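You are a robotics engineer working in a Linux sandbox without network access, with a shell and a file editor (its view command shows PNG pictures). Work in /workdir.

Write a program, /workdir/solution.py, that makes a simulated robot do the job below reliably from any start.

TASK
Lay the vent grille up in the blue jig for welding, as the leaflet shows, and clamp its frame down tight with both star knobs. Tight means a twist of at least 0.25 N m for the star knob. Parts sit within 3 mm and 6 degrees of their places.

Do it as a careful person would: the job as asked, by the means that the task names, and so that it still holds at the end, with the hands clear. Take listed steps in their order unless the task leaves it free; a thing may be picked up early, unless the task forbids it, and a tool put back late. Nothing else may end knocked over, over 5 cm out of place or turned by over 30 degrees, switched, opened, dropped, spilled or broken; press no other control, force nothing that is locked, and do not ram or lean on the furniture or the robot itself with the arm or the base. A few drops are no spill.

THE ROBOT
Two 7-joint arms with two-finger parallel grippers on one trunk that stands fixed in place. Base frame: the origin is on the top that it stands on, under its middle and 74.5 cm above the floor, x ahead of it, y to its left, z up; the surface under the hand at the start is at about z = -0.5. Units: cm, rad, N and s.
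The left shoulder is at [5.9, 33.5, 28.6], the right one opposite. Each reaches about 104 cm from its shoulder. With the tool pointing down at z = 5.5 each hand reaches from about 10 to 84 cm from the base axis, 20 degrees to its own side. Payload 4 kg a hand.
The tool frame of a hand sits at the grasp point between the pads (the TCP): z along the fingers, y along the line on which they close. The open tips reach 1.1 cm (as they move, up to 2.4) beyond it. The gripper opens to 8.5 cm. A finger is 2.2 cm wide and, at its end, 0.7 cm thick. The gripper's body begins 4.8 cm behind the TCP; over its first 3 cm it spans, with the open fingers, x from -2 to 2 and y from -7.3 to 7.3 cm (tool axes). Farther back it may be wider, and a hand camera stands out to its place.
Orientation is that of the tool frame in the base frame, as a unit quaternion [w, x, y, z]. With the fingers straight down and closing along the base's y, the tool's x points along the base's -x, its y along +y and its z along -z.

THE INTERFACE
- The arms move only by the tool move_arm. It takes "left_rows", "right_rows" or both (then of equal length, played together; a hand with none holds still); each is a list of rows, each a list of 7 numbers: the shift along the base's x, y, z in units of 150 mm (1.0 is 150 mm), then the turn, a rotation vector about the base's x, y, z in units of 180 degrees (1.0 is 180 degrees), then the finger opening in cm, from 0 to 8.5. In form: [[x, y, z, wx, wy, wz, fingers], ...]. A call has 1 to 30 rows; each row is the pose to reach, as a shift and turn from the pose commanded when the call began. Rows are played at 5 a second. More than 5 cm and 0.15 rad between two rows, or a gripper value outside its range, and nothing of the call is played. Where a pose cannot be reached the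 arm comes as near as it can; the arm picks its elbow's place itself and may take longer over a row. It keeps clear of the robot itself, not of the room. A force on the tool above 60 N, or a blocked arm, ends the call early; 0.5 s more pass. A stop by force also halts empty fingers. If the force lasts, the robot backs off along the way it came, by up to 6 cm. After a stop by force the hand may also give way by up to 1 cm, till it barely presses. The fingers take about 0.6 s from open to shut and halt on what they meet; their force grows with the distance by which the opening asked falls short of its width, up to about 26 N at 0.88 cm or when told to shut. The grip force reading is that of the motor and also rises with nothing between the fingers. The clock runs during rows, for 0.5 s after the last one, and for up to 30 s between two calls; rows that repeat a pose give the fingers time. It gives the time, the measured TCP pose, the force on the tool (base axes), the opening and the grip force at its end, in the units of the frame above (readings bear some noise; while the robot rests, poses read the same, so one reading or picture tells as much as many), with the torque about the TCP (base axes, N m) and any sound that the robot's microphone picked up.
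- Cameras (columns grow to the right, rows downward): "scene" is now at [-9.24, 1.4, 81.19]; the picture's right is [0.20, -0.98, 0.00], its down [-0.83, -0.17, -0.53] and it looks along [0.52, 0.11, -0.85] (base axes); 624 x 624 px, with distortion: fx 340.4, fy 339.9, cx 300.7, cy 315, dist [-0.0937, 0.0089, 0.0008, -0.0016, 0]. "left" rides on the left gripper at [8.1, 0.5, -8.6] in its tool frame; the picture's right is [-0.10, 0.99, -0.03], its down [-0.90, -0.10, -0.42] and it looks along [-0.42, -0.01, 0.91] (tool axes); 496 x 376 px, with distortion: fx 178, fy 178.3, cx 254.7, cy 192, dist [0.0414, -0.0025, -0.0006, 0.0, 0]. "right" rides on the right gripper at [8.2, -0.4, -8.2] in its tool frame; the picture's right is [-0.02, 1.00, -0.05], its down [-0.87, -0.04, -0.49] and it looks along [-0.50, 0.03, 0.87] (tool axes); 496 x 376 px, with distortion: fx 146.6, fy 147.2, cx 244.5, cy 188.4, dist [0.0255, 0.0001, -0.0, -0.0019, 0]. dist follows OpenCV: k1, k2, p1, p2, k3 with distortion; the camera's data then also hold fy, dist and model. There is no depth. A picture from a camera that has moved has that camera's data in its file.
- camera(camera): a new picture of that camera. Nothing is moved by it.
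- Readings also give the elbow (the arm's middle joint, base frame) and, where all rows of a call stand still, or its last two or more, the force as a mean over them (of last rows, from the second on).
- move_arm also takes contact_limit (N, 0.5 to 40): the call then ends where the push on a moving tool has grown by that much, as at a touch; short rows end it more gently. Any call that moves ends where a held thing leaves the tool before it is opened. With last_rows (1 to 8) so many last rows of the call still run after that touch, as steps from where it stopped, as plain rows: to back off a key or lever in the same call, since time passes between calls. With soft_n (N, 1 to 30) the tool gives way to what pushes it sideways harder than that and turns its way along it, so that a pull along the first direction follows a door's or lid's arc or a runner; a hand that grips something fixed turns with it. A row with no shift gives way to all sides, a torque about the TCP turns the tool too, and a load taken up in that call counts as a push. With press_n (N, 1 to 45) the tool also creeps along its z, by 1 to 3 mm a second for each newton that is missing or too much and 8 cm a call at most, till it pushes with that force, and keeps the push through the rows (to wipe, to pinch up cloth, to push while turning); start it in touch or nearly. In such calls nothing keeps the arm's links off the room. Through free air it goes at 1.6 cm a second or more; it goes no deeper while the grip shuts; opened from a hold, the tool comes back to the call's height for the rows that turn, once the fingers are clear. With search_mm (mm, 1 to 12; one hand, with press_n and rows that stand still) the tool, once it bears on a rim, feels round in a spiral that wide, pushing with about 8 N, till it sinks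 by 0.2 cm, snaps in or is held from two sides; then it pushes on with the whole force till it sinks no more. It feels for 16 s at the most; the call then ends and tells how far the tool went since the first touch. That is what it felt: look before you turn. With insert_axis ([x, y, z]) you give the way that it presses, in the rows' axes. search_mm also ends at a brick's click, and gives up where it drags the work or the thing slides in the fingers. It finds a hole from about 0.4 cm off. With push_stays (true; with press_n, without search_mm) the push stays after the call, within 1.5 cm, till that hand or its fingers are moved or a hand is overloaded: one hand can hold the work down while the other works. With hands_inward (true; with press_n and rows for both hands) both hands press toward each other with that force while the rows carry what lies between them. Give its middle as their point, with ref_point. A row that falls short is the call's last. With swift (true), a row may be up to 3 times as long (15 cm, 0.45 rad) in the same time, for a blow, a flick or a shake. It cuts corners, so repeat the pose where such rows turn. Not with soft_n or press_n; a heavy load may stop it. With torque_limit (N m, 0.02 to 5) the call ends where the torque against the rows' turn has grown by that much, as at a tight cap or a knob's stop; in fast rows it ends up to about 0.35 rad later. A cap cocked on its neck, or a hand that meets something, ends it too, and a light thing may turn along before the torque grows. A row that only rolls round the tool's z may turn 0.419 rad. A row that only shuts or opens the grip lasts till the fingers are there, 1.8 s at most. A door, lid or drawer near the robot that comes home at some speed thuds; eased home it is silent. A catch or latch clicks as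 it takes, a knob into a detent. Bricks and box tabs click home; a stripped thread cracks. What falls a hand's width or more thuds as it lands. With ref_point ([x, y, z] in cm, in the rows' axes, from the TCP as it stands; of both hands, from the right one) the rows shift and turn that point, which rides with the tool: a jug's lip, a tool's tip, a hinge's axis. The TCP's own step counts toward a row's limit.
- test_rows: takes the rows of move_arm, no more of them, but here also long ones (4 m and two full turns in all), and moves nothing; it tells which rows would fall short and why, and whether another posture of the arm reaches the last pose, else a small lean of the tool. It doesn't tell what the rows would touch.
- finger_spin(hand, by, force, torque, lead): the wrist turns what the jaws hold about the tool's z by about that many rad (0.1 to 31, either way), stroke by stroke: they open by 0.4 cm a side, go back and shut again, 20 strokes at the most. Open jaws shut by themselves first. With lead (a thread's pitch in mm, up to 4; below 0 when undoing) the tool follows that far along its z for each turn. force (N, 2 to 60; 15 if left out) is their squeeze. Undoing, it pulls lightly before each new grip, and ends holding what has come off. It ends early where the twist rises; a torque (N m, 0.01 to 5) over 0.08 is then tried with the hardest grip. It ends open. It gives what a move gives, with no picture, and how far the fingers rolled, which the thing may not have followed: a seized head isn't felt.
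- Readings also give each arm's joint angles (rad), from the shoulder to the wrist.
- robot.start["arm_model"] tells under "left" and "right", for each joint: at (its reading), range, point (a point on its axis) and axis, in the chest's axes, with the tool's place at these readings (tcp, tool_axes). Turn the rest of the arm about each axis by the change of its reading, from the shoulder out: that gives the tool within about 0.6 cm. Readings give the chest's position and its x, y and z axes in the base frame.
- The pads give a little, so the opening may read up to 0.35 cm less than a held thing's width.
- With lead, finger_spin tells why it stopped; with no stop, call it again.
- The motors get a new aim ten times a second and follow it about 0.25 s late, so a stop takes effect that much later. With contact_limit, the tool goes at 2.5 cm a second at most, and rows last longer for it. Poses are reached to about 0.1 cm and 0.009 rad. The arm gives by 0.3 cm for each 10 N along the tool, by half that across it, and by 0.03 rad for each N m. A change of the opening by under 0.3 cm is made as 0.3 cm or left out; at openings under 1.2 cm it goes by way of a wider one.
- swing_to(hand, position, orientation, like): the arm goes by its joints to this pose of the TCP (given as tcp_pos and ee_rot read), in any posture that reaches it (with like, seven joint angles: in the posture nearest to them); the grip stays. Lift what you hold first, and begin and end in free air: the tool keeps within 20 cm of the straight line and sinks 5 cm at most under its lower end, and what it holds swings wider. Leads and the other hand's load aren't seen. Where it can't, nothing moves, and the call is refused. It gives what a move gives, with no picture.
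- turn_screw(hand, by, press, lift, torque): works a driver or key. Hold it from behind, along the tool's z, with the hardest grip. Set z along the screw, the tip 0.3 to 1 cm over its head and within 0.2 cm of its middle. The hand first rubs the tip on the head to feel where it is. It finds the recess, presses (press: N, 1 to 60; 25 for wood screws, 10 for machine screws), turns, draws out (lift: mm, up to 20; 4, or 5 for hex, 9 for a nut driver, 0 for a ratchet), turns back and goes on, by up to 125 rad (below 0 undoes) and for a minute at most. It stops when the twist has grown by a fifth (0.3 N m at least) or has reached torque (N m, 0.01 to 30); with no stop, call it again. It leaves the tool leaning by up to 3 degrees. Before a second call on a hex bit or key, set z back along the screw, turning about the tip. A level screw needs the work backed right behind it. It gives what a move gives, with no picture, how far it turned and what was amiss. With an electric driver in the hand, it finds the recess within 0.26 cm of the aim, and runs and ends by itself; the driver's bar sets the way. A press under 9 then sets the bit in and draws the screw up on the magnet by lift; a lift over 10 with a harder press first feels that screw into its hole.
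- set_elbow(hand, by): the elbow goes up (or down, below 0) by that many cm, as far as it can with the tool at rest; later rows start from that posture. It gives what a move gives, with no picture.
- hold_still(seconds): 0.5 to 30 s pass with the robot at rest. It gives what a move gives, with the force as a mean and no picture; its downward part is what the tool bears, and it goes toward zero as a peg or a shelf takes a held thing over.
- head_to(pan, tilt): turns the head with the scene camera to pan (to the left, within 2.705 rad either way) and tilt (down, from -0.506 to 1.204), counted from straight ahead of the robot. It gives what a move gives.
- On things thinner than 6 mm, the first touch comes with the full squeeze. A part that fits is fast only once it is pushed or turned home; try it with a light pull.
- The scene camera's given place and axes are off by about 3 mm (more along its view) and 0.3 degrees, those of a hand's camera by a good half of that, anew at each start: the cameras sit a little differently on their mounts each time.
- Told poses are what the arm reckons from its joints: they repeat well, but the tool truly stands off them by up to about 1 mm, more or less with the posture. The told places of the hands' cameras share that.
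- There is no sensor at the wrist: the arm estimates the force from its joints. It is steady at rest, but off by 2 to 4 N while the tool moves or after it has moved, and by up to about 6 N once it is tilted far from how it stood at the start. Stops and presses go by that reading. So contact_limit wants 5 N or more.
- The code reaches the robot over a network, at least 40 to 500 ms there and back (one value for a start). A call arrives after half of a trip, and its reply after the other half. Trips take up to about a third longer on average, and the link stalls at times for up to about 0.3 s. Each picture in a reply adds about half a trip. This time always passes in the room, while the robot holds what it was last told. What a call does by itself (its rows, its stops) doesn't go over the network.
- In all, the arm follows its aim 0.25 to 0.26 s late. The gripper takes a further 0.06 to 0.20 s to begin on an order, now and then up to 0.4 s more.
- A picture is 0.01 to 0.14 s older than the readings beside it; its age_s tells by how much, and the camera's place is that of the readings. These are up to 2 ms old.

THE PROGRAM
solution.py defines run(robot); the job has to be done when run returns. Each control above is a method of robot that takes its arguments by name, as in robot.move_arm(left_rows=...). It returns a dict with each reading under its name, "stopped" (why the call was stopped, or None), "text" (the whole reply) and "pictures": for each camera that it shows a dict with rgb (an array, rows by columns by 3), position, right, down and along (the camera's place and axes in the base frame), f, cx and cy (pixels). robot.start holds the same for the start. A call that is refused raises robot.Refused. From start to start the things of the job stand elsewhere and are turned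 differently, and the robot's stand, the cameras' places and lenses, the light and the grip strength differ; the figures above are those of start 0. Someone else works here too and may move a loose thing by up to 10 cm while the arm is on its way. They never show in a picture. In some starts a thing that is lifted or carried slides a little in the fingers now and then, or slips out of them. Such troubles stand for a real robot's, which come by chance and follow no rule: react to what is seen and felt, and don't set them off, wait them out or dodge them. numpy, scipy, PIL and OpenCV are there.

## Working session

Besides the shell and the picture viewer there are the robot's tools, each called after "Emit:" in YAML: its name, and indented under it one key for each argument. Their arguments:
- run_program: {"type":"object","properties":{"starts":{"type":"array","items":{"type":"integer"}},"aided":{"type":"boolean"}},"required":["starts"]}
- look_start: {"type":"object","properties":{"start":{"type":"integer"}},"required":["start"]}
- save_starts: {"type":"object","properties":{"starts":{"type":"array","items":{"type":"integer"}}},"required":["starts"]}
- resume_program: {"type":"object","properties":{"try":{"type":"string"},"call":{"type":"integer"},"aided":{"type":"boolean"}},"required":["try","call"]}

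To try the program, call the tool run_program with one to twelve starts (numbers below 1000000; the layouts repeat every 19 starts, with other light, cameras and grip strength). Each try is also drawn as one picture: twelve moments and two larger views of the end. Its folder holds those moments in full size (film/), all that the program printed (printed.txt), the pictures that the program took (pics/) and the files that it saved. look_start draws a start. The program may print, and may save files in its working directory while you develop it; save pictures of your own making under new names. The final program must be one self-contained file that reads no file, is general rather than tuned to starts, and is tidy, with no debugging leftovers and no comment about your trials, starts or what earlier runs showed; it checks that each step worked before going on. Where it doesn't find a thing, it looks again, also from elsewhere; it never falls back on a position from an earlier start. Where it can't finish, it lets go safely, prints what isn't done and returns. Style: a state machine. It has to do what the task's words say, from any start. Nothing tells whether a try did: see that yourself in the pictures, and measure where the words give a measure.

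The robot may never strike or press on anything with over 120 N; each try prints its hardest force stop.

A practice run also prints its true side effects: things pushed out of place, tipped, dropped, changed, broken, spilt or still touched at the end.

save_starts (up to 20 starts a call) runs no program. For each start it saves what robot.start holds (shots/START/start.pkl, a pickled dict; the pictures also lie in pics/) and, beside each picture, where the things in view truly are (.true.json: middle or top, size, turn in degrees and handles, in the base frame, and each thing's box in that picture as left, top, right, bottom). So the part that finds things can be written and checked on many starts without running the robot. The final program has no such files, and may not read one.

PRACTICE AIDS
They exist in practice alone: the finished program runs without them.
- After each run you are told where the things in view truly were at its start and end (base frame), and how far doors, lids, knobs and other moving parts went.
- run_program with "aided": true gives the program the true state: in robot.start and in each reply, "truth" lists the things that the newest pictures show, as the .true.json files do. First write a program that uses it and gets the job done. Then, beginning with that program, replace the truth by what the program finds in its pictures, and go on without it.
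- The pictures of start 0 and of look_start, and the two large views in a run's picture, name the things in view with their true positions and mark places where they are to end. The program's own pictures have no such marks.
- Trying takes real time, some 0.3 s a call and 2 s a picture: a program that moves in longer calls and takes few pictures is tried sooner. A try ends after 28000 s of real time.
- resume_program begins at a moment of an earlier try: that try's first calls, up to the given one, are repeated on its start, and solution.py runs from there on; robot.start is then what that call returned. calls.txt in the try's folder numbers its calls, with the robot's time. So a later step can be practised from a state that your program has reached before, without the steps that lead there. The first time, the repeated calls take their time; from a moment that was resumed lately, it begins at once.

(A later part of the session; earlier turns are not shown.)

```bash
cd /workdir; sed -n '340,457p' runs/016_start1023/log.txt | sed 's/  */ /g' | cut -c1-170; ls runs/016_start1023 runs/016_start1023/film
```

```text
AIM t1054 r1096 c233 
 fit has_slid clamp v125 [ 38.6 -24.7 6.4] d [0.03 0.01 0.13] [ 0. -0. -0.] sup 1.04 0.00 
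INSERT t1060 r1104 c234 
 play insert [ 0.01 -0. 0.14] F [1. 0. 1.] M [-0.02 0.3 0.13] op 2.44 
RELEASE t1066 r1109 c234 
 fit release clamp v127 [ 38.7 -24.7 3. ] d [-0.1 0.05 0. ] [0. 0. 0.3] sup 0.93 0.00 
TICK_OFF t1070 r1111 c234 
CHOOSE t1070 r1111 c234 
INSPECT t1070 r1111 c234 
 fit inspect knob v128 [65. 24.4 1.6] d [-0.24 -0.57 0. ] [ 0. 0. -10.7] sup 0.34 0.00 
SEARCH t1077 r1116 c234 
 views v129-131
 FOUND knob v129 [59.6 17.9 0.7] b 0.10 
CHOOSE t1106 r1147 c248 
INSPECT t1106 r1147 c248 
 fit inspect knob v132 [54.2 -8.1 0.7] d [-0.1 -0.02 0. ] [0. 0. 0.9] sup 0.86 0.00 
APPROACH t1136 r1165 c249 
 fit approach knob v133 [54.3 -8. 0.7] d [-0.01 -0.01 0. ] [ 0. 0. -0.] sup 0.93 0.00 
 fit approach knob v132 [54.3 -8. 0.7] d [-0. -0.01 0. ] [0. 0. 0.] sup 0.90 0.00 
PICK t1137 r1166 c249 knob right w3.69 op5.69 rough0 at [ 0. 0. -0.11] z[ 0. 0. -1.]
 fit pick knob v134 [54.3 -8. 0.7] d [ 0.07 -0.05 0. ] [0. 0. 0.2] sup 0.82 0.00 
 play take [-0.03 0.03 0.03] F [-1. -1. -1.] M [ 0.07 -0.23 -0.04] op 3.64 
CARRY t1148 r1175 c249 
AIM t1148 r1175 c249 
 fit has_slid knob v135 [32.5 8.5 7. ] d [-0.4 -0.02 0.3 ] [-0.1 -0.2 0. ] sup 0.79 0.00 
INSERT t1157 r1185 c249 
 play insert [0.07 0.03 0.06] F [ 0. -2. 3.] M [ 0.09 -0.17 -0.07] op 3.64 
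SCREW t1162 r1189 c249 
 spin [32.57 8.48 7.47] [ 1.04 0.7 0.06 1.65 -0.05 0.79 -0.45] [-2.2 -2. 0.6] [0.01, -0.21, -0.06] ['fingers rolled: 6.999', 'strokes: 4']
 spin [32.53 8.48 7.34] [ 1.11 0.72 0.18 1.64 -0.17 0.82 -1.06] [-2.2 -1. 0.7] [0.0, -0.29, -0.01] ['fingers rolled: 6.999', 'strokes: 4']
 spin [32.55 8.43 7.24] [ 1.21 0.73 0.34 1.65 -0.31 0.84 -1.67] [-1.7 1.2 2.2] [-0.52, -0.2, -0.02] ['fingers rolled: 6.999', 'strokes: 4']
 spin [32.55 8.43 7.13] [ 1.32 0.76 0.54 1.66 -0.48 0.88 -2.25] [-0.4 0.1 1.1] [-0.2, 0.04, -0.13] ['fingers rolled: 6.999', 'strokes: 4']
 spin [32.55 8.55 7.03] [ 1.43 0.81 0.72 1.65 -0.63 0.95 -2.85] [-1.5 -0.5 0.7] [-0.24, -0.05, -0.2] ['fingers rolled: 6.999', 'strokes: 3']
 spin [32.61 8.5 7.03] [ 0.87 0.74 -0.2 1.63 0.17 0.82 -0.13] [-2.6 -0.2 1.6] [-0.19, -0.25, 0.04] ['fingers rolled: 0.716', 'strokes: 2', 'stopped: the twist at the wris
 spin [32.63 8.53 7. ] [ 0.9 0.73 -0.14 1.62 0.12 0.82 -0.31] [-1.6 -0.7 0. ] [0.09, -0.32, -0.15] ['fingers rolled: 0.175', 'strokes: 2', 'stopped: the twist at the wris
RELEASE t1368 r1348 c249 
FEEL t1372 r1350 c249 
 play touch [0.01 0.03 1.46] F [ 0. -0. 1.] M [0.25 0.09 0.23] op 0.00 stopped in row 21 (left hand): the force on the tool changed
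 FELT -0.04
 play touch [-0.04 -0.01 1.55] F [-1. -1. 2.] M [-0.12 -0.08 -0.15] op 0.00 stopped in row 21 (right hand): the force on the tool change
 FELT 0.05
TICK_OFF t1422 r1387 c249 
CHOOSE t1422 r1387 c249 
INSPECT t1422 r1388 c249 
 fit inspect knob v137 [59.6 17.9 0.7] d [0.5 0.74 0. ] [-0. 0. -1.1] sup 0.52 0.00 
MAKE_ROOM t1439 r1402 c250 
 TROUBLE no hand can get at the knob where it lies
RECOVER t1439 r1408 c256 
SEARCH t1439 r1408 c256 
 views v138-140
 FOUND no knob best 0.07
SURVEY t1468 r1443 c270 
 views v142-142
 views v143-143
 views v144-144
 views v145-145
 views v146-146
 views v147-147
 fit seek_rack rack v141 [ 50.7 -40.6 0. ] d [ 0.26 -0.04 0. ] [0. 0. 0.8] sup 0.97 0.00 
 views v148-150
 fit survey rack v148 [ 51. -40.6 0. ] d [-0.02 -0.02 0. ] [0. 0. 0.] sup 1.04 0.00 
 FOUND no knob best 0.00
 FOUND no knob best 0.08
 found knob v148 [ 78.4 -59. 0.8] b 0.15 
CHOOSE t1582 r1599 c356 
INSPECT t1582 r1599 c356 
MAKE_ROOM t1582 r1599 c357 
 play make_room [ 0.01 -0.03 -0. ] F [-3. -0. 1.] M [-0.22 -0.15 -0.15] op 0.00 
 play make_room [ 0.03 0.01 -0.05] F [-1. -1. 2.] M [ 0.02 0.04 -0.24] op 0.00 
 play make_room [ 0.05 -0.07 -0.04] F [-1. -1. 0.] M [-0.06 -0.2 -0.19] op 0.00 
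SEARCH t1642 r1634 c357 
 views v151-153
 FOUND no knob best 0.00
SURVEY t1684 r1668 c365 
 views v155-155
 views v156-156
 views v157-157
 views v158-158
 views v159-159
 views v160-160
 fit seek_rack rack v154 [ 50.7 -40.6 0. ] d [ 0.27 -0.05 0. ] [0. 0. 0.8] sup 0.96 0.00 
 views v161-163
 fit survey rack v161 [ 51. -40.6 0. ] d [-0.01 0. 0. ] [ 0. 0. -0.] sup 1.04 0.00 
 FOUND no knob best 0.00
 FOUND no knob best 0.22
 found knob v161 [ 34.5 -59. 0.7] b 0.22 
CHOOSE t1792 r1819 c456 
INSPECT t1792 r1819 c456 
 fit inspect knob v164 [ 34.5 -59. 0.7] d [ 0.12 -0.12 0. ] [0. 0. 1.8] sup 0.75 0.00 
APPROACH t1837 r1840 c456 
 fit approach knob v165 [ 34.5 -59.2 0.7] d [-0.14 0.09 0. ] [ 0. 0. -3.5] sup 0.98 0.00 
 fit approach knob v164 [ 34.5 -59.2 0.7] d [-0.11 0.06 0. ] [ 0. 0. -3.3] sup 0.84 0.00 
PICK t1844 r1843 c456 knob right w3.69 op5.69 rough0 at [ 0. 0. -0.11] z[ 0. 0. -1.]
 fit pick knob v166 [ 34.4 -59.1 0.7] d [0.01 0.06 0. ] [ 0. 0. -0.] sup 0.91 0.00 
 play take [-0.06 -0.02 0.03] F [-2. -1. 2.] M [-0.1 -0.19 -0.16] op 3.64 
CARRY t1856 r1851 c457 
AIM t1856 r1851 c457 
 fit has_slid knob v167 [ 38.8 -24.6 8.7] d [-0.02 0.01 0.02] [0. 2.7 0. ] sup 0.87 0.00 
INSERT t1861 r1856 c457 
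 play insert [-0.03 -0.02 0.06] F [-2. 0. 2.] M [-0.22 -0.55 -0.05] op 3.64 
SCREW t1866 r1860 c457 
 spin [ 38.8 -24.61 7.48] [ 0.41 0.47 0.21 2.18 -0.18 0.51 -0.6 ] [-1.9 -1.6 1.3] [0.05, -0.13, -0.24] ['fingers rolled: 6.999', 'strokes: 4']
 spin [ 38.82 -24.65 7.3 ] [ 0.59 0.5 0.46 2.19 -0.42 0.55 -1.06] [-1.9 -1.2 0.5] [-0.12, -0.13, -0.14] ['fingers rolled: 6.999', 'strokes: 4']
 spin [ 38.79 -24.62 7.17] [ 0.74 0.55 0.67 2.19 -0.59 0.6 -1.61] [-1.1 -0.9 2.1] [-0.07, -0.24, -0.07] ['fingers rolled: 6.999', 'strokes: 4']
 spin [ 38.73 -24.62 7.01] [ 0.86 0.61 0.86 2.2 -0.76 0.67 -2.15] [-1.7 -0.8 1.6] [0.08, -0.17, -0.14] ['fingers rolled: 6.999', 'strokes: 4']
 spin [ 38.8 -24.62 6.89] [ 0.97 0.69 1.04 2.21 -0.9 0.77 -2.72] [-1.8 -0.8 1.1] [-0.04, -0.22, -0.09] ['fingers rolled: 6.999', 'strokes: 3']
 spin [ 38.75 -24.63 6.85] [ 0.31 0.49 0.09 2.18 -0.09 0.49 -0.17] [-1.2 -1. 1.1] [0.23, -0.09, -0.1] ['fingers rolled: 0.716', 'strokes: 2', 'stopped: the twist at the w
 spin [ 38.71 -24.63 6.79] [ 0.32 0.48 0.11 2.19 -0.13 0.48 -0.24] [-1.7 -1.3 0. ] [0.02, -0.11, -0.17] ['fingers rolled: 0.017', 'strokes: 2', 'stopped: the twist at the
RELEASE t2074 r2004 c457 
FEEL t2078 r2007 c457 
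 play touch [0. 0.01 1.52] F [-1. -0. 3.] M [-0.19 0.04 -0.29] op 0.00 stopped in row 20 (right hand): the force on the tool change
 FELT 0.02
 play touch [-0.01 -0. 1.53] F [-2. 0. 2.] M [-0.07 -0.35 -0.27] op 0.00 stopped in row 21 (right hand): the force on the tool change
 FELT 0.03
TICK_OFF t2099 r2022 c457 
CHOOSE t2099 r2022 c457 
FINISH t2099 r2022 c457 
runs/016_start1023:
calls.txt
film
film.png
log.txt
pics
printed.txt
solution.py
v000.pkl
v001.pkl
v002.pkl
v003.pkl
v004.pkl
v005.pkl
v006.pkl
v007.pkl
v008.pkl
v009.pkl
v010.pkl
v011.pkl
v012.pkl
v013.pkl
v014.pkl
v015.pkl
v016.pkl
v017.pkl
v018.pkl
v019.pkl
v020.pkl
v021.pkl
v022.pkl
v023.pkl
v024.pkl
v025.pkl
v026.pkl
v027.pkl
v028.pkl
v029.pkl
v030.pkl
v031.pkl
v032.pkl
v033.pkl
v034.pkl
v035.pkl
v036.pkl
v037.pkl
v038.pkl
v039.pkl
v040.pkl
v041.pkl
v042.pkl
v043.pkl
v044.pkl
v045.pkl
v046.pkl
v047.pkl
v048.pkl
v049.pkl
v050.pkl
v051.pkl
v052.pkl
v053.pkl
v054.pkl
v055.pkl
v056.pkl
v057.pkl
v058.pkl
v059.pkl
v060.pkl
v061.pkl
v062.pkl
v063.pkl
v064.pkl
v065.pkl
v066.pkl
v067.pkl
v068.pkl
v069.pkl
v070.pkl
v071.pkl
v072.pkl
v073.pkl
v074.pkl
v075.pkl
v076.pkl
v077.pkl
v078.pkl
v079.pkl
v080.pkl
v081.pkl
v082.pkl
v083.pkl
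v084.pkl
v085.pkl
v086.pkl
v087.pkl
v088.pkl
v089.pkl
v090.pkl
v091.pkl
v092.pkl
v093.pkl
v094.pkl
v095.pkl
v096.pkl
v097.pkl
v098.pkl
v099.pkl
v100.pkl
v101.pkl
v102.pkl
v103.pkl
v104.pkl
v105.pkl
v106.pkl
v107.pkl
v108.pkl
v109.pkl
v110.pkl
v111.pkl
v112.pkl
v113.pkl
v114.pkl
v115.pkl
v116.pkl
v117.pkl
v118.pkl
v119.pkl
v120.pkl
v121.pkl
v122.pkl
v123.pkl
v124.pkl
v125.pkl
v126.pkl
v127.pkl
v128.pkl
v129.pkl
v130.pkl
v131.pkl
v132.pkl
v133.pkl
v134.pkl
v135.pkl
v136.pkl
v137.pkl
v138.pkl
v139.pkl
v140.pkl
v141.pkl
v142.pkl
v143.pkl
v144.pkl
v145.pkl
v146.pkl
v147.pkl
v148.pkl
v149.pkl
v150.pkl
v151.pkl
v152.pkl
v153.pkl
v154.pkl
v155.pkl
v156.pkl
v157.pkl
v158.pkl
v159.pkl
v160.pkl
v161.pkl
v162.pkl
v163.pkl
v164.pkl
v165.pkl
v166.pkl
v167.pkl
v168.pkl

runs/016_start1023/film:
00_0s.png
01_80s.png
02_184s.png
03_322s.png
04_523s.png
05_691s.png
06_849s.png
07_1060s.png
08_1454s.png
09_1666s.png
10_1861s.png
11_2105s.png
```

View /workdir/runs/016_start1023/film.png

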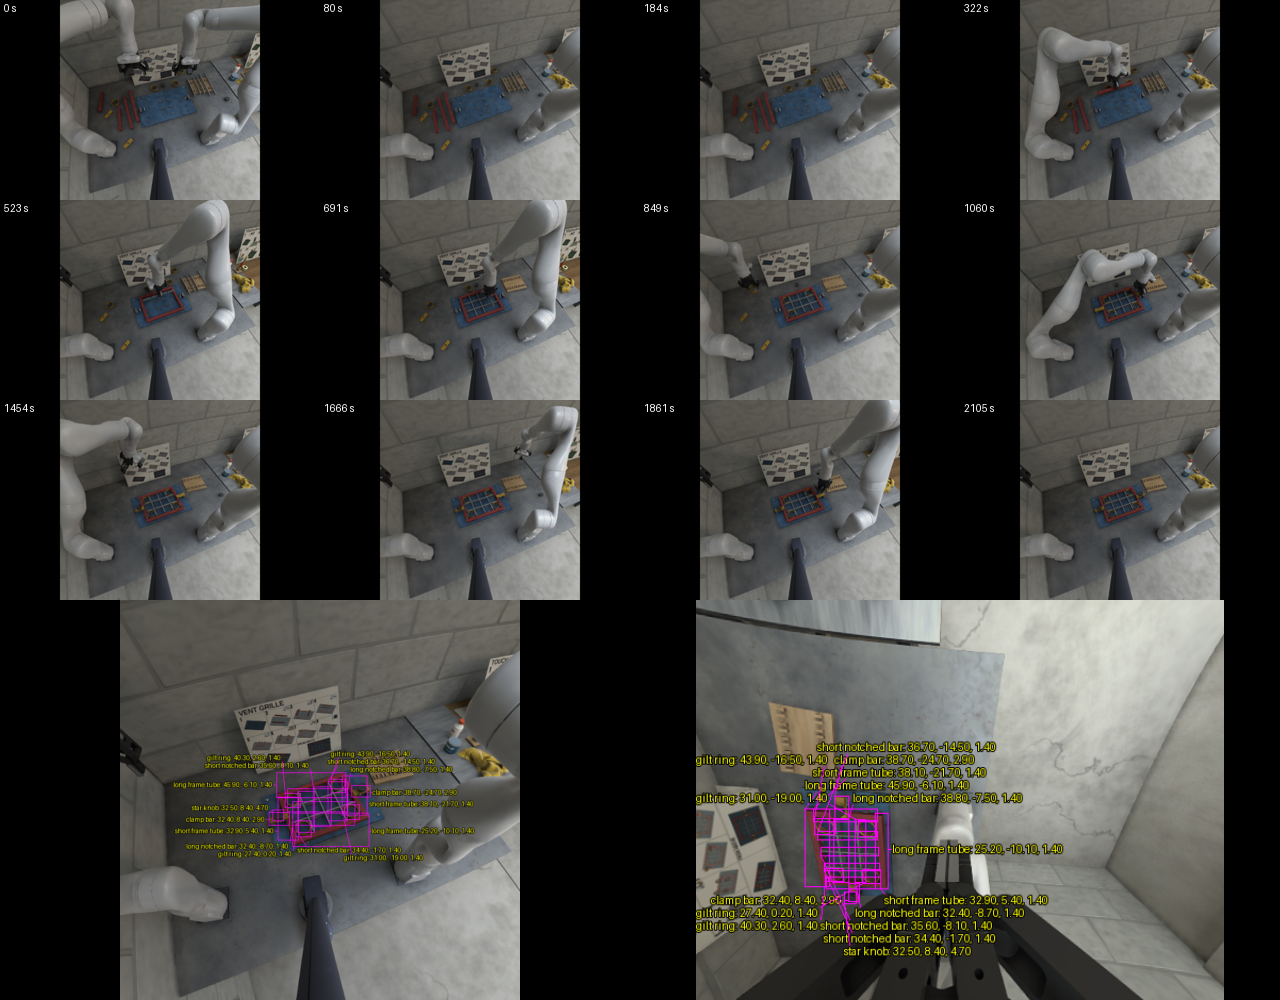

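```bash
cd /workdir; cat src/55_stock.py src/45_search.py
```

```text
# ---------------------------------------------------------------- what lies where

class Stock:
    """The parts that have been found, loose or in their seats."""

    def __init__(self, station):
        self.station, self.room = station, station.room
        self.kinds = kit(station.scale)
        self.jig_solids = [solid.at(station.jig) for solid in station.jig_shape.solids]
        self.parts, self.rack = [], None
        self.lost = []

    def solids(self, but=None):
        things = [part for part in self.parts + [self.rack] if part not in (but, None)]
        return self.jig_solids + [solid for part in things for solid in part.solids()]

    def relief(self, but=None):
        return Relief(self.room.frame, self.solids(but) + self.room.feet)

    def headroom(self):
        """How high over the bench a hand passes over everything."""
        return max(solid.corners[:, 2].max() for solid in self.solids()) + 0.7 - self.room.level

    def neighbours(self, part):
        """The solids that are near enough to hide some of a part."""
        points = apply(part.T, part.kind.shape.points)
        return [solid for solid in self.solids(part) if solid.gap(points).min() < 4]

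    def loose_beside(self, part):
        points = apply(part.T, part.kind.shape.points)
        return [other for other in self.parts
                if other.seat is None and other is not part and other.kind.hull.at(other.T).gap(points).min() < 2]

    def free_seats(self, kind):
        taken = [part.seat for part in self.parts if part.kind is kind]
        return [seat for seat in range(len(kind.seats)) if seat not in taken]

    def wanted(self):
        """The kind whose turn it is, or None."""
        return next((kind for kind in self.kinds if self.free_seats(kind)), None)

    def missing(self, kind):
        return len(kind.seats) - sum(part.kind is kind for part in self.parts)

    def in_the_way(self, part):
        places = apply(inv(self.station.jig) @ part.T, part.kind.shape.core)[:, :2]
        return np.all(np.abs(places) < (PLATE - 1.5) * self.station.scale, 1).any()

    def seat_under(self, part):
        """The free seat in which a part seems to lie, or None. A knob may still be high on its stud."""
        kind, slack = part.kind, 0.4 * (part.kind.sort == 'knob')
        return next((seat for seat in self.free_seats(kind)
                     if kind.misfit(raised(self.station.jig @ kind.seats[seat], slack), part.T) < 0.6 + slack), None)

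    def confirm(self, part, views, spread, most):
        """The part's pose as the pictures show it, or None if that is not within most of where it should be."""
        T, support = fit(part.kind, part.T, views, (spread, spread, 0, 0, 0, spread / part.kind.half[0]), self.neighbours(part))
        return T if support > 0.45 and part.kind.misfit(part.T, T) < most else None

    def possible(self, points):
        free = np.min([solid.gap(points) for solid in self.room.fixed], 0) > 0.5
        return free & on_bench(self.room.frame, points, 1) & (points[..., 2] < self.room.level + 8)

    def places(self, middle, reach, height):
        """Points round a middle at which a part may lie."""
        points = grid(pose((*middle[:2], self.room.level + height)), (-reach, reach), (-reach, reach), 0.5).reshape(-1, 3)
        return np.vstack([points[len(points) // 2], points[self.possible(points)]])

    def readings(self, kind, views, poses, tumbled, count):
        """Fits the first few of the poses that differ, and gives each with how far it is to be believed.
        The more plainly a part would lie, the sooner that is believed."""
        relief, fields = self.relief(), [view.field(kind.colour, 1.0) for view in views]
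        spread = np.array([0.3, 0.1, 0.15, 0.1, 0.12 / kind.half[0], 0.12 / kind.half[0]])

        def weighed(T, free, prior):
            T, support = fit(kind, T, views, spread * free, self.neighbours(Part(kind, T)))
            prior *= 1.0 if stays(kind, T, relief, 0.8 if free[2] else 0.2) else 0.4
            return prior * support ** 2 * merit(kind, T[None], views, fields, relief)[0], kind.upright(T)

        guesses = []
        for T in poses:
            if len(guesses) < count and self.possible(T[:3, 3]) and all(kind.misfit(T, other) > 0.5 for other in guesses):
                guesses.append(T)
        for T in guesses:
            if tumbled:
                belief, T = weighed(T, (1, 1, 1, 1, 1, 1), 0.45 if kind.long else 0.7)
                yield belief, T
            if tumbled and not kind.round:
                belief, T = weighed(squared(T), (1, 2, 2, 0, 1, 1), 0.75)
                yield belief, T
            if tumbled or relief.above(apply(T, kind.shape.points)).min() > 0.2:
                T = settled(kind, T, relief)
            yield weighed(T, (1, 1, 0, 0, 0, 1), 1.0 if kind.tilt(T) < 3 else 0.7)

    def in_rack(self, kind, views):
        """Readings of a bar that stands in the rack."""
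        if kind.sort == 'bar':
            places = grid(raised(self.rack.T, self.rack.kind.half[2] + kind.half[2]), (-1, 1), (-10, 10), 0.2)
            poses = np.array([pose(place, yaw_of(self.rack.T)) for place in places.reshape(-1, 3)])
            scores = merit(kind, poses, views, blurred(kind, views, poses, 0.12), self.relief()).reshape(places.shape[:2])
            peaks = np.flatnonzero(scores == ndimage.maximum_filter(scores, (5, 11)))
            yield from self.readings(kind, views, poses[peaks[np.argsort(-scores.ravel()[peaks])]], False, 14)

    def standing(self, kind, views):
        """Readings of a part that stands upright anywhere on the bench."""
        poses = strewn(kind, views, self.places(self.room.frame[:3, 3], 80, kind.half[2]), 5000)
        yield from self.readings(kind, views, seek(kind, views, self.relief(), poses, False), False, 12)

    def fallen(self, kind, views, areas):
        """Readings of a part that lies anyhow, within reach of some middles."""
        relief = self.relief()
        for middle, reach in areas:
            poses = strewn(kind, views, self.places(middle, reach, 1.2), 12000)
            for rough, tumbled in [(poses[:4000] @ rest, False) for rest in kind.rests] + [(tossed(kind, poses), True)]:
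                yield from self.readings(kind, views, seek(kind, views, relief, dropped(kind, rough, relief), tumbled), tumbled, 4)

    def discover(self, kind, readings, least):
        """Adds the missing parts of a kind, by the best of the readings."""
        if not self.missing(kind):
            return
        relief = self.relief()
        readings = [(belief, self.doubts(kind, T), T) for belief, T in readings if on_bench(self.room.frame, T[:3, 3], 3 * kind.long)]
        for belief, doubts, T in sorted(readings, key=lambda reading: -reading[0] * 0.6 ** reading[1]):
            buried = np.mean(relief.above(apply(T, kind.shape.core), 0.2) < -0.2)
            known = any(part.kind is kind and kind.misfit(part.T, T) < 1.2 for part in self.parts)
            if belief > min(least + 0.06 * doubts, max(least, 0.2)) and buried < 0.35 and not known and self.missing(kind):
                self.parts.append(Part(kind, T))
                relief = self.relief()

    def doubts(self, kind, T):
        """How often a part that was seen about there could not be taken."""
        to_part, near = inv(pose(T[:3, 3], yaw_of(T))), (8, 1.2) if kind.long else 2.5
        return sum(np.all(np.abs((to_part @ part.T)[:2, 3]) < near) for part in self.lost if part.kind is kind and not part.was_held)

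    def survey(self):
        """Looks over the whole bench with the head and both hands, and finds the parts anew."""
        station, room = self.station, self.room
        for arm in station.arms:
            room.park(arm)
        views = [station.look()]
        for place in ((-14, 40), (16, 40), (16, 8), (-20, 0), (16, -36), (-12, -36)):
            target = apply(room.frame, (*(place + room.random.uniform(-3, 3, 2)), 0))
            views += station.views_of(target, 17, [yaw_of(room.frame) + np.pi], -20)
        self.rack = None
        kind = rack_kind(station.scale)
        T = seek_rack(kind, views, room.frame)
        close = station.views_of(T[:3, 3], 14, yaw_of(T) + np.array([0, 0.5, 1]) * np.pi, -10)
        self.rack = Part(kind, fit(kind, T, close, (0.3, 0.3, 0, 0, 0, 0.02))[0])
        self.parts = [part for part in self.parts if part.seat is not None]
        self.take_stock(views, close)

    def take_stock(self, views, close):
        for kind in self.kinds:
            self.discover(kind, self.in_rack(kind, close), 0.1)
        for kind in self.kinds:
            may_have_fallen = any(part.kind is kind for part in self.lost)
            self.discover(kind, self.standing(kind, views), 0.22 if may_have_fallen else 0.12)
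        areas = [(middle, 15) for middle in grid(self.room.frame, (-29, 23), (-45, 45), 26).reshape(-1, 3)]
        for kind in self.kinds:
            on_rack = self.fallen(kind, close, [(self.rack.T[:3, 3], 12)])
            self.discover(kind, itertools.chain(self.standing(kind, views), self.fallen(kind, views, areas), on_rack), 0.06)

    def search(self, lost):
        """Looks from three sides at where a part was last, and finds the loose parts there anew."""
        middle = np.r_[lost.T[:2, 3], self.room.level + 1.5]
        headings = self.room.random.uniform(0, 2 * np.pi) + np.array([0, 2.1, 4.2])
        views = self.station.views_of(middle, 13 + lost.kind.half[0] / 3, headings, 10)
        near = [part for part in self.parts if part.seat is None and norm(part.T[:3, 3] - middle) < 12]
        gone = [lost] + [part for part in near if part is not lost and self.confirm(part, views, 0.15, 0.6) is None]
        self.parts = [part for part in self.parts if part not in gone]
        for kind in (kind for kind in self.kinds if any(part.kind is kind for part in gone)):
            last = [settled(kind, part.T, self.relief()) for part in gone if part.kind is kind]
            unmoved = [(1.3 * belief, T) for belief, T in self.readings(kind, views, last, False, 4)]
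            self.discover(kind, [*unmoved, *self.in_rack(kind, views), *self.fallen(kind, views, [(middle, 5), (middle, 15)])], 0.1)
        self.lost.append(lost)


# ---------------------------------------------------------------- searching

class Relief:
    """The heights of the known things over the bench."""

    STEP = 0.1

    def __init__(self, frame, solids):
        self.level = frame[2, 3]
        self.to_cells = inv(scaled(frame @ pose((BENCH[0][0], BENCH[1][0], 0)), self.STEP))
        heights = np.full([int(np.ptp(span) / self.STEP) for span in BENCH[::-1]], self.level, np.float32)
        for solid in sorted(solids, key=lambda solid: solid.corners[:, 2].max()):
            corners = np.int32(np.round(apply(self.to_cells, solid.corners)[:, :2]))
            cv2.fillConvexPoly(heights, cv2.convexHull(corners), solid.corners[:, 2].max())
        self.grown = {0: heights}

    def above(self, points, margin=0):
        """How high the points are over the highest thing within the margin."""
        if margin not in self.grown:
            size = 2 * round(margin / self.STEP) + 1
            self.grown[margin] = cv2.dilate(self.grown[0], cv2.getStructuringElement(cv2.MORPH_ELLIPSE, (size, size)))
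        heights = self.grown[margin]
        x, y = np.moveaxis(np.rint(apply(self.to_cells, points)[..., :2]).astype(int), -1, 0)
        return points[..., 2] - heights[y.clip(0, len(heights) - 1), x.clip(0, heights.shape[1] - 1)]


def weakest(shares):
    """A mean that the lowest values pull down."""
    return 1 / (1 / (0.04 + shares.clip(0))).mean(-1)


def merit(kind, poses, views, fields, relief):
    """How well the pictures bear out a part at each of many poses. Every stretch of it needs edges."""
    shape = kind.shape
    points, tangents, face1, face2 = (np.float32(a[shape.few]) for a in (shape.points, shape.tangents, shape.face1, shape.face2))
    sharp = np.float32((face1 * face2).sum(1) < 0.8) * (0.5 if kind.colour == 'steel' else 0.15)
    rim, core = np.zeros((3, len(poses), len(points)), np.float32), np.zeros((2, len(poses)), np.float32)
    for view, field in zip(views, fields):
        near = np.flatnonzero(view.faces(poses[:, :3, 3], kind.half[0] / 2))
        if not len(near):
            continue
        T = np.float32(inv(view.T) @ poses[near])
        turn, shift = T[:, :3, :3].transpose(0, 2, 1), T[:, None, :3, 3]
        eyes = -(turn * shift).sum(2)
        first, second = (eyes @ face.T - (points * face).sum(1) for face in (face1, face2))
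        local, along = points @ turn + shift, tangents @ turn
        _, cosine, sine, seen = np.moveaxis(sample(field, view.pixels(local)), -1, 0)
        dx, dy = (along[..., i] * local[..., 2] - local[..., i] * along[..., 2] for i in (0, 1))
        edge = (cosine * (dy * dy - dx * dx) - sine * 2 * dx * dy) / (dx * dx + dy * dy + 1e-6)
        shown = seen * np.where(first * second < 0, 1, (first > 0) * sharp)
        rim[:, near] += seen, shown * edge, shown
        like, _, _, seen = np.moveaxis(sample(field, view.pixels(np.float32(shape.core) @ turn + shift)), -1, 0)
        core[:, near] += (like * seen).mean(1), seen.mean(1)
    seen, edge, shown = (rim / np.maximum(rim[0], 1)) @ shape.stretches[shape.few]
    edges = weakest((edge + 0.08) / (shown + 0.5))
    heights = relief.above(points @ poses[:, :3, :3].transpose(0, 2, 1) + poses[:, None, :3, 3])
    misplaced = ramp(-heights, 0.15, 0.5).mean(1) + 0.3 * ramp(heights.min(1), 0.3, 2)
    return core[0] / (core[1] + 0.02) * (0.05 + edges) * ramp(seen.sum(1) / len(points), -0.5, 0.8) - misplaced


def blurred(kind, views, poses, blur):
    """The views' fields, blurred by so many cm where the poses are."""
    return [view.field(kind.colour, blur * view.focal[0] / norm(poses[:, :3, 3] - view.T[:3, 3]).min()) for view in views]


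def strewn(kind, views, places, count):
    """Level poses at random among the places, most of them where the pictures show the part's colour."""
    poses, random = np.array([pose(place) for place in places]), np.random.default_rng(0)
    fields = blurred(kind, views, poses, 0.3 + kind.half[1] / 4)
    seen = np.array([sample(field, view.project(places)) for view, field in zip(views, fields)])
    odds = ((seen[..., 0] * seen[..., 3]).sum(0) / (seen[..., 3].sum(0) + 0.1)) ** 3 + 1e-9
    return random.choice(poses, count, p=odds / odds.sum()) @ [pose(yaw=yaw) for yaw in random.uniform(0, 2 * np.pi, count)]


def tossed(kind, poses):
    """The poses, tipped and rolled at random."""
    shares, turns = np.random.default_rng(0).uniform(-1, 1, (len(poses), 3)) ** (3, 1, 1), np.tile(np.eye(4), (len(poses), 1, 1))
    turns[:, :3, :3] = Rotation.from_euler('YXZ', shares * (min(4 / kind.half[0], 0.8), np.pi, np.pi * kind.round)).as_matrix()
    return poses @ turns


def dropped(kind, poses, relief):
    """The poses, lowered or lifted till the part touches what is under it."""
    poses = poses.copy()
    poses[:, 2, 3] -= relief.above(carried(poses, kind.shape.points[kind.shape.few])).min(1)
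    return poses


def seek(kind, views, relief, poses, tumbled):
    """Breeds the likeliest poses of a part from many rough ones, best first. Unless tumbled, they keep their height and tilt."""
    random = np.random.default_rng(0)
    steps = np.r_[1 + kind.half[0] / 6, 1, 1, 1 / np.sqrt((kind.half ** 2).sum() - kind.half ** 2)]
    steps *= (1, 1, tumbled, tumbled, tumbled, 1)
    coarse = min(0.5, kind.half[0] / 7)
    scores = merit(kind, poses, views, blurred(kind, views, poses, coarse + 0.1), relief)
    for keep, brood, blur in ((400, 6, coarse), (150, 12, 0.22), (50, 20, 0.12), (20, 30, 0.06)):
        poses = poses[np.argsort(-scores)[:1500]]
        beside = np.tril(norm(poses[:, None, :2, 3] - poses[:, :2, 3]) < 1.5, -1)
        alike = beside & (poses[:, :3, 2] @ poses[:, :3, 2].T > 0.9)
        poses = poses[(alike.sum(1) < keep / 14) & (beside.sum(1) < keep / 4)][:keep]
        fields = blurred(kind, views, poses, blur)
        for _ in range(6 if tumbled else 2):
            change = random.normal(size=(len(poses), brood, 6)) * (random.random((len(poses), brood, 6)) < 0.6)
            change *= steps * (blur + 0.05) * np.linspace(0, 3, brood)[:, None]
            moves = np.tile(np.eye(4), (len(poses), brood, 1, 1))
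            moves[..., :3, :3] = Rotation.from_rotvec(change[..., 3:].reshape(-1, 3)).as_matrix().reshape(-1, brood, 3, 3)
            moves[..., :3, 3] = change[..., :3]
            frames = np.array([[pose(T[:3, 3], yaw_of(T))] for T in poses])
            young = frames @ moves @ (inv(frames) @ poses[:, None])
            scores = merit(kind, young.reshape(-1, 4, 4), views, fields, relief).reshape(-1, brood)
            poses, scores = young[np.arange(len(young)), scores.argmax(1)], scores.max(1)
    return poses[np.argsort(-scores)[:np.sum(scores > 0.1)]]


def seek_rack(kind, views, frame):
    """The pose at which the rack's board takes in most wood and leaves least around it."""
    best = -np.inf, None
    for yaw in np.arange(-90, 90, 3) * DEG:
        points = grid(frame @ pose((0, 0, 2 * kind.half[2]), yaw), (-60, 60), (-60, 60), 0.4)
        wood, seen = np.transpose([view.read(view.field('wood', 0.1)[..., 0], points) for view in views], (1, 0, 2, 3))
        wood = (wood * seen).sum(0) / (seen.sum(0) + 0.1) * on_bench(frame, points, 0)
        inner, outer = (cv2.boxFilter(wood, -1, tuple(2 * np.int32(kind.half[:2] / 0.4) + more), normalize=False) for more in (1, 7))
        gain = 2 * inner - outer
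        if gain.max() > best[0]:
            best = gain.max(), pose(points.reshape(-1, 3)[gain.argmax()] - kind.half[2] * UP, yaw_of(frame) + yaw)
    return fit(kind, best[1], views, (0.3, 0.3, 0, 0, 0, 0.03))[0]


def fit(kind, T, views, spread, hiders=(), frame=None):
    """Refines a part's pose within a spread of shifts and turns in a frame: by default a level one along the part.
    Gives the pose, and how well the edges support it. The part may look a little longer or shorter than it is."""
    spread = np.array(spread, float)
    frame = pose(T[:3, 3], yaw_of(T)) if frame is None else frame
    within = inv(frame) @ T

    def placed(x):
        return frame @ motion(x[:3] * spread[:3], x[3:6] * spread[3:]) @ within

    def placing(x, view):
        longer = 0.1 * (x[6] - 0.7) / kind.half[0] if kind.long else 0
        return inv(view.T) @ placed(x) @ np.diag([1 + longer, 1, 1, 1])

    x, shown, counts, found = match(kind.shape, kind.colour, views, placing, 7, hiders)
    stretches = kind.shape.stretches[shown] * counts[:, None]
    return placed(x), weakest((found @ stretches + found.mean()) / (stretches.sum(0) + 1))


def squared(T):
    """The pose, rolled about the part's length till a face is up."""
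    return T @ motion(turn=(-wrapped(np.arctan2(T[2, 1], T[2, 2]), np.pi / 2), 0, 0))


def stays(kind, T, relief, slack):
    """Whether the part's weight comes down between the places where it is within slack of touching something."""
    points = apply(T, kind.shape.points)
    feet = (points - apply(T, kind.shape.core.mean(0) * UP))[relief.above(points, slack / 2) < slack, :2]
    return len(feet) > 0 and (feet @ polygon(1).T).max(0).min() > -slack


def settled(kind, T, relief):
    """The nearest pose in which the part rests level on what is under it."""
    ups = (kind.rests[:, None] @ kind.twins)[..., 2, :3].reshape(-1, 3)
    T = moved(T, turn=turn_onto(max(ups @ T[:3, :3].T, key=lambda up: up[2]), UP))
    points = apply(T, kind.shape.points)
    points[:, :2] += (0.15 if kind.long else 0.04) * (T[:2, 3] - points[:, :2])
    return raised(T, -relief.above(points).min())
```

```bash
cd /workdir; cat tmp/off.py tmp/dbg.py; python3 - <<'E'
import glob,cv2,numpy as np
ims=[]
for d in sorted(glob.glob('runs/016_start*')):
    f=sorted(glob.glob(d+'/film/*'))[-1]
    im=cv2.imread(f); h,w=im.shape[:2]
    im=im[int(h*.12):int(h*.72),int(w*.15):int(w*.9)]
    im=cv2.resize(im,(400,320)); cv2.putText(im,d[-4:],(5,20),0,.6,(0,255,255),2)
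    ims.append(im)
ims+= [np.zeros_like(ims[0])]*2
cv2.imwrite('tmp/ends.png',np.vstack([np.hstack(ims[i:i+4]) for i in (0,4,8)]))
E
```

```text
import glob,json,pickle,sys,time
for f in sorted(glob.glob('/workdir/src/*.py')): exec(compile(open(f).read(),f,'exec'))
np.set_printoptions(precision=3,suppress=True,linewidth=200)
def pic(fn):
    d=json.load(open(fn[:-4]+'.json')); d['rgb']=cv2.imread(fn)[:,:,::-1].copy(); return d
def overlay(v,items,k=2,gain=None):
    im=v.rgb*(gain or 110/np.median(v.rgb))*(0.6+0.4*v.clear[...,None])+(1-v.clear[...,None])*np.array([0,25,0])
    im=cv2.resize(np.clip(im,0,255).astype(np.uint8),None,fx=k,fy=k,interpolation=cv2.INTER_CUBIC)
    for shape,T,cr in items:
        i=v.outline(shape,inv(v.T)@T,cr,())
        for u in (v.project(apply(T,shape.points[i]))+.5)*k: im[int(u[1]),int(u[0])]=(0,255,255)
    return im
def sheet(ims,cols,fn='/workdir/tmp/o.png'):
    H=max(i.shape[0] for i in ims);W=max(i.shape[1] for i in ims)
    ims=[np.pad(i if i.ndim==3 else np.dstack([i]*3),((0,H-i.shape[0]),(0,W-i.shape[1]),(0,0))) for i in ims]
    while len(ims)%cols: ims.append(ims[0]*0)
    cv2.imwrite(fn,np.vstack([np.hstack(ims[i:i+cols]) for i in range(0,len(ims),cols)])[...,::-1])
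def lv(run,n):
    d=pickle.load(open(glob.glob(f'/workdir/runs/{run}/**/v{n:03d}.pkl',recursive=True)[0],'rb'))
    d['p']['rgb']=cv2.imdecode(d['p']['rgb'],1); v=View(d['p'],d['mount'],d['white']); v.clear=np.float32(cv2.imdecode(d['clear'],0)); v.d=d; v.truth=d['truth']; return v
def plain(v,k=1): return overlay(v,[],k)
NAMES=['long frame tube', 'short frame tube', 'long notched bar', 'short notched bar', 'gilt ring', 'clamp bar', 'star knob']
TN=dict(zip(['long tube','short tube','long bar','short bar','ring','clamp','knob'],NAMES))
def err(K,T,truth):
    ts=[t for t in truth if t['name']==TN[K.name]]
    if not ts: return None
    t=min(ts,key=lambda t:norm(T[:3,3]-t['centre']))
    return np.r_[T[:3,3]-t['centre'],wrapped(yaw_of(T)-t['yaw']*DEG,2*np.pi/K.turns)/DEG*(K.turns<9),np.arccos(np.clip(T[2,2],-1,1))/DEG,t['tilt']].round(2)


# ---- development only
import pickle, time, sys, traceback
np.set_printoptions(precision=2, suppress=True, linewidth=200)
LOG = []; LF = open('log.txt', 'w'); TRUTH = [[]]; T0 = time.time()
def log(*a): print(*a, file=LF, flush=True)
_look, _cal, _fit, _spin, _play, _swing = Station.look, Station.calibrate, fit, Arm.spin, Arm.play, Arm.swing
def look(self, arm=None):
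    cam = self.robot.camera
    box_ = {}
    class P:
        def camera(s, camera): box_['r'] = cam(camera=camera); return box_['r']
    real, self.robot = self.robot, P()
    try: v = _look(self, arm)
    finally: self.robot = real
    name = arm.side if arm else 'scene'
    v.truth = box_['r'].get('truth'); v.n = len(LOG); LOG.append(1)
    p = dict(box_['r']['pictures'][name]); p['rgb'] = cv2.imencode('.png', p['rgb'])[1]
    st = JOB[0].stock
    pickle.dump(dict(p=p, cam=name, mount=self.mount[name], white=self.white[name], clear=cv2.imencode('.png', np.uint8(v.clear))[1], truth=v.truth,
                     jig=self.jig, scale=self.scale, tool=arm.T if arm else None, parts=st and [(q.kind.name, q.T, q.seat, q is JOB[0].part) for q in st.parts + [st.rack] if q]), open('v%03d.pkl' % v.n, 'wb'))
    return v
Station.look = look
def calibrate(self, arm):
    r = _cal(self, arm); log('  CAL', arm.side, r.round(3).tolist(), self.mount[arm.side][:3, 3]); return r
Station.calibrate = calibrate
TN = dict(zip(['long tube','short tube','long bar','short bar','ring','clamp','knob'], ['long frame tube', 'short frame tube', 'long notched bar', 'short notched bar', 'gilt ring', 'clamp bar', 'star knob']))
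def terr(K, T, views):
    ts = [t for v in views for t in v.truth or () if t['name'] == TN.get(K.name)]
    if not ts: return ''
    t = min(ts, key=lambda t: norm(T[:3, 3] - t['centre']))
    return 'err %s tilt %.0f/%.0f' % ((T[:3, 3] - t['centre']) @ pose(yaw=yaw_of(T))[:3, :3], K.tilt(T) / DEG, t['tilt'])
def fit(kind, T, views, spread, hiders=(), frame=None):
    r = _fit(kind, T, views, spread, hiders, frame)
    F = (pose(yaw=yaw_of(T)) if frame is None else frame)[:3, :3]
    who = sys._getframe(1).f_code.co_name
    if who == 'weighed' or (who == '<genexpr>' and spread[0] < .1 and r[1] > .6): return r
    if who == '<genexpr>': who = 'has_slid'
    log('  fit', sys._getframe(2).f_code.co_name if who == 'confirm' else who, kind.name, 'v%d' % views[0].n, T[:3, 3].round(1), 'd', (r[0] - T)[:3, 3] @ F, (turn_between(T, r[0]) @ F / DEG).round(1), 'sup %.2f' % r[1],
        '%.2f' % sys._getframe(1).f_locals.get('score', 0), terr(kind, r[0], views))
    return r
def spin(self, *a, **k):
    r = _spin(self, *a, **k); R = self.reply
    log('  spin', self.T[:3, 3], self.q, self.force, R[self.side + '_torque'], [l for l in R['text'].split('\n') if not l.startswith(('left_', 'right_', 'chest', 'head', 'clock'))]); return r
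Arm.spin = spin
def play(self, poses, *a, **k):
    r = _play(self, poses, *a, **k)
    who = sys._getframe(2).f_code.co_name
    if r or who in ('take', 'make_room') or (who == 'insert' and k.get('contact_limit') == 9): log('  play', who, (self.T - poses[-1])[:3, 3], 'F', self.force.round(0), 'M', np.array(self.reply[self.side + '_torque']), 'op %.2f' % self.opening, (r or '')[:60])
    return r
Arm.play = play
JOB = []; BELIEFS = []
_readings, _discover, _touch, _views_of = Stock.readings, Stock.discover, Station.touch, Station.views_of
def readings(s, *a):
    TRUTH[0] = a[1]
    for b, T in _readings(s, *a): BELIEFS.append((b, T)); yield b, T
def discover(s, kind, rd, least):
    n = len(s.parts); _discover(s, kind, rd, least); views = TRUTH[0]
    for p in s.parts[n:]:
        log('  FOUND' if sys._getframe(1).f_code.co_name == 'search' else '  found', kind.name, 'v%d' % views[0].n, p.T[:3, 3].round(1), 'b %.2f' % [b for b, T in BELIEFS if T is p.T][0], terr(kind, p.T, views))
    if s.missing(kind): log('  FOUND no', kind.name, 'best %.2f' % max([b for b, T in BELIEFS] + [0]))
    BELIEFS[:] = []
def views_of(s, *a):
    r = _views_of(s, *a); log('  views v%d-%d' % (r[0].n, r[-1].n)); return r
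def touch(s, arms, place, h):
    r = _touch(s, arms, place, h); log('  FELT %.2f' % (r - place[2])); return r
Stock.readings, Stock.discover, Station.touch, Station.views_of = readings, discover, touch, views_of
_route = Room.route
def route(s, arm, goal, wary):
    r = _route(s, arm, goal, wary)
    if not wary: log('  TROUBLE? unwary', arm.side, r and len(r), arm.q, goal)
    return r
Room.route = route
def wrap(name):
    f = getattr(Job, name)
    def g(self):
        JOB[:] = [self]; extra = ''
        if name == 'pick':
            T = self.part.T @ self.grasp.tool
            extra = '%s %s w%.2f op%.2f rough%d at %s z%s' % (self.part.kind.name, self.arm.side, self.grasp.width, self.opening, self.grasp.rough, apply(self.grasp.tool, (0, 0, tip_reach(self.grasp.width))), T[2, :3])
        log(name.upper(), 't%.0f r%.0f c%.0f' % (max(a.reply['clock'] for a in self.station.arms), time.time() - T0, time.process_time()), extra)
        try: return f(self)
        except Exception as e: log('  TROUBLE', e if isinstance(e, Trouble) else traceback.format_exc()); raise
    g.__name__ = name; setattr(Job, name, g)
for n in 'measure survey search choose inspect approach pick carry aim insert release screw hand_over put_down recover finish feel tick_off make_room review'.split():
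    if hasattr(Job, n): wrap(n)
```

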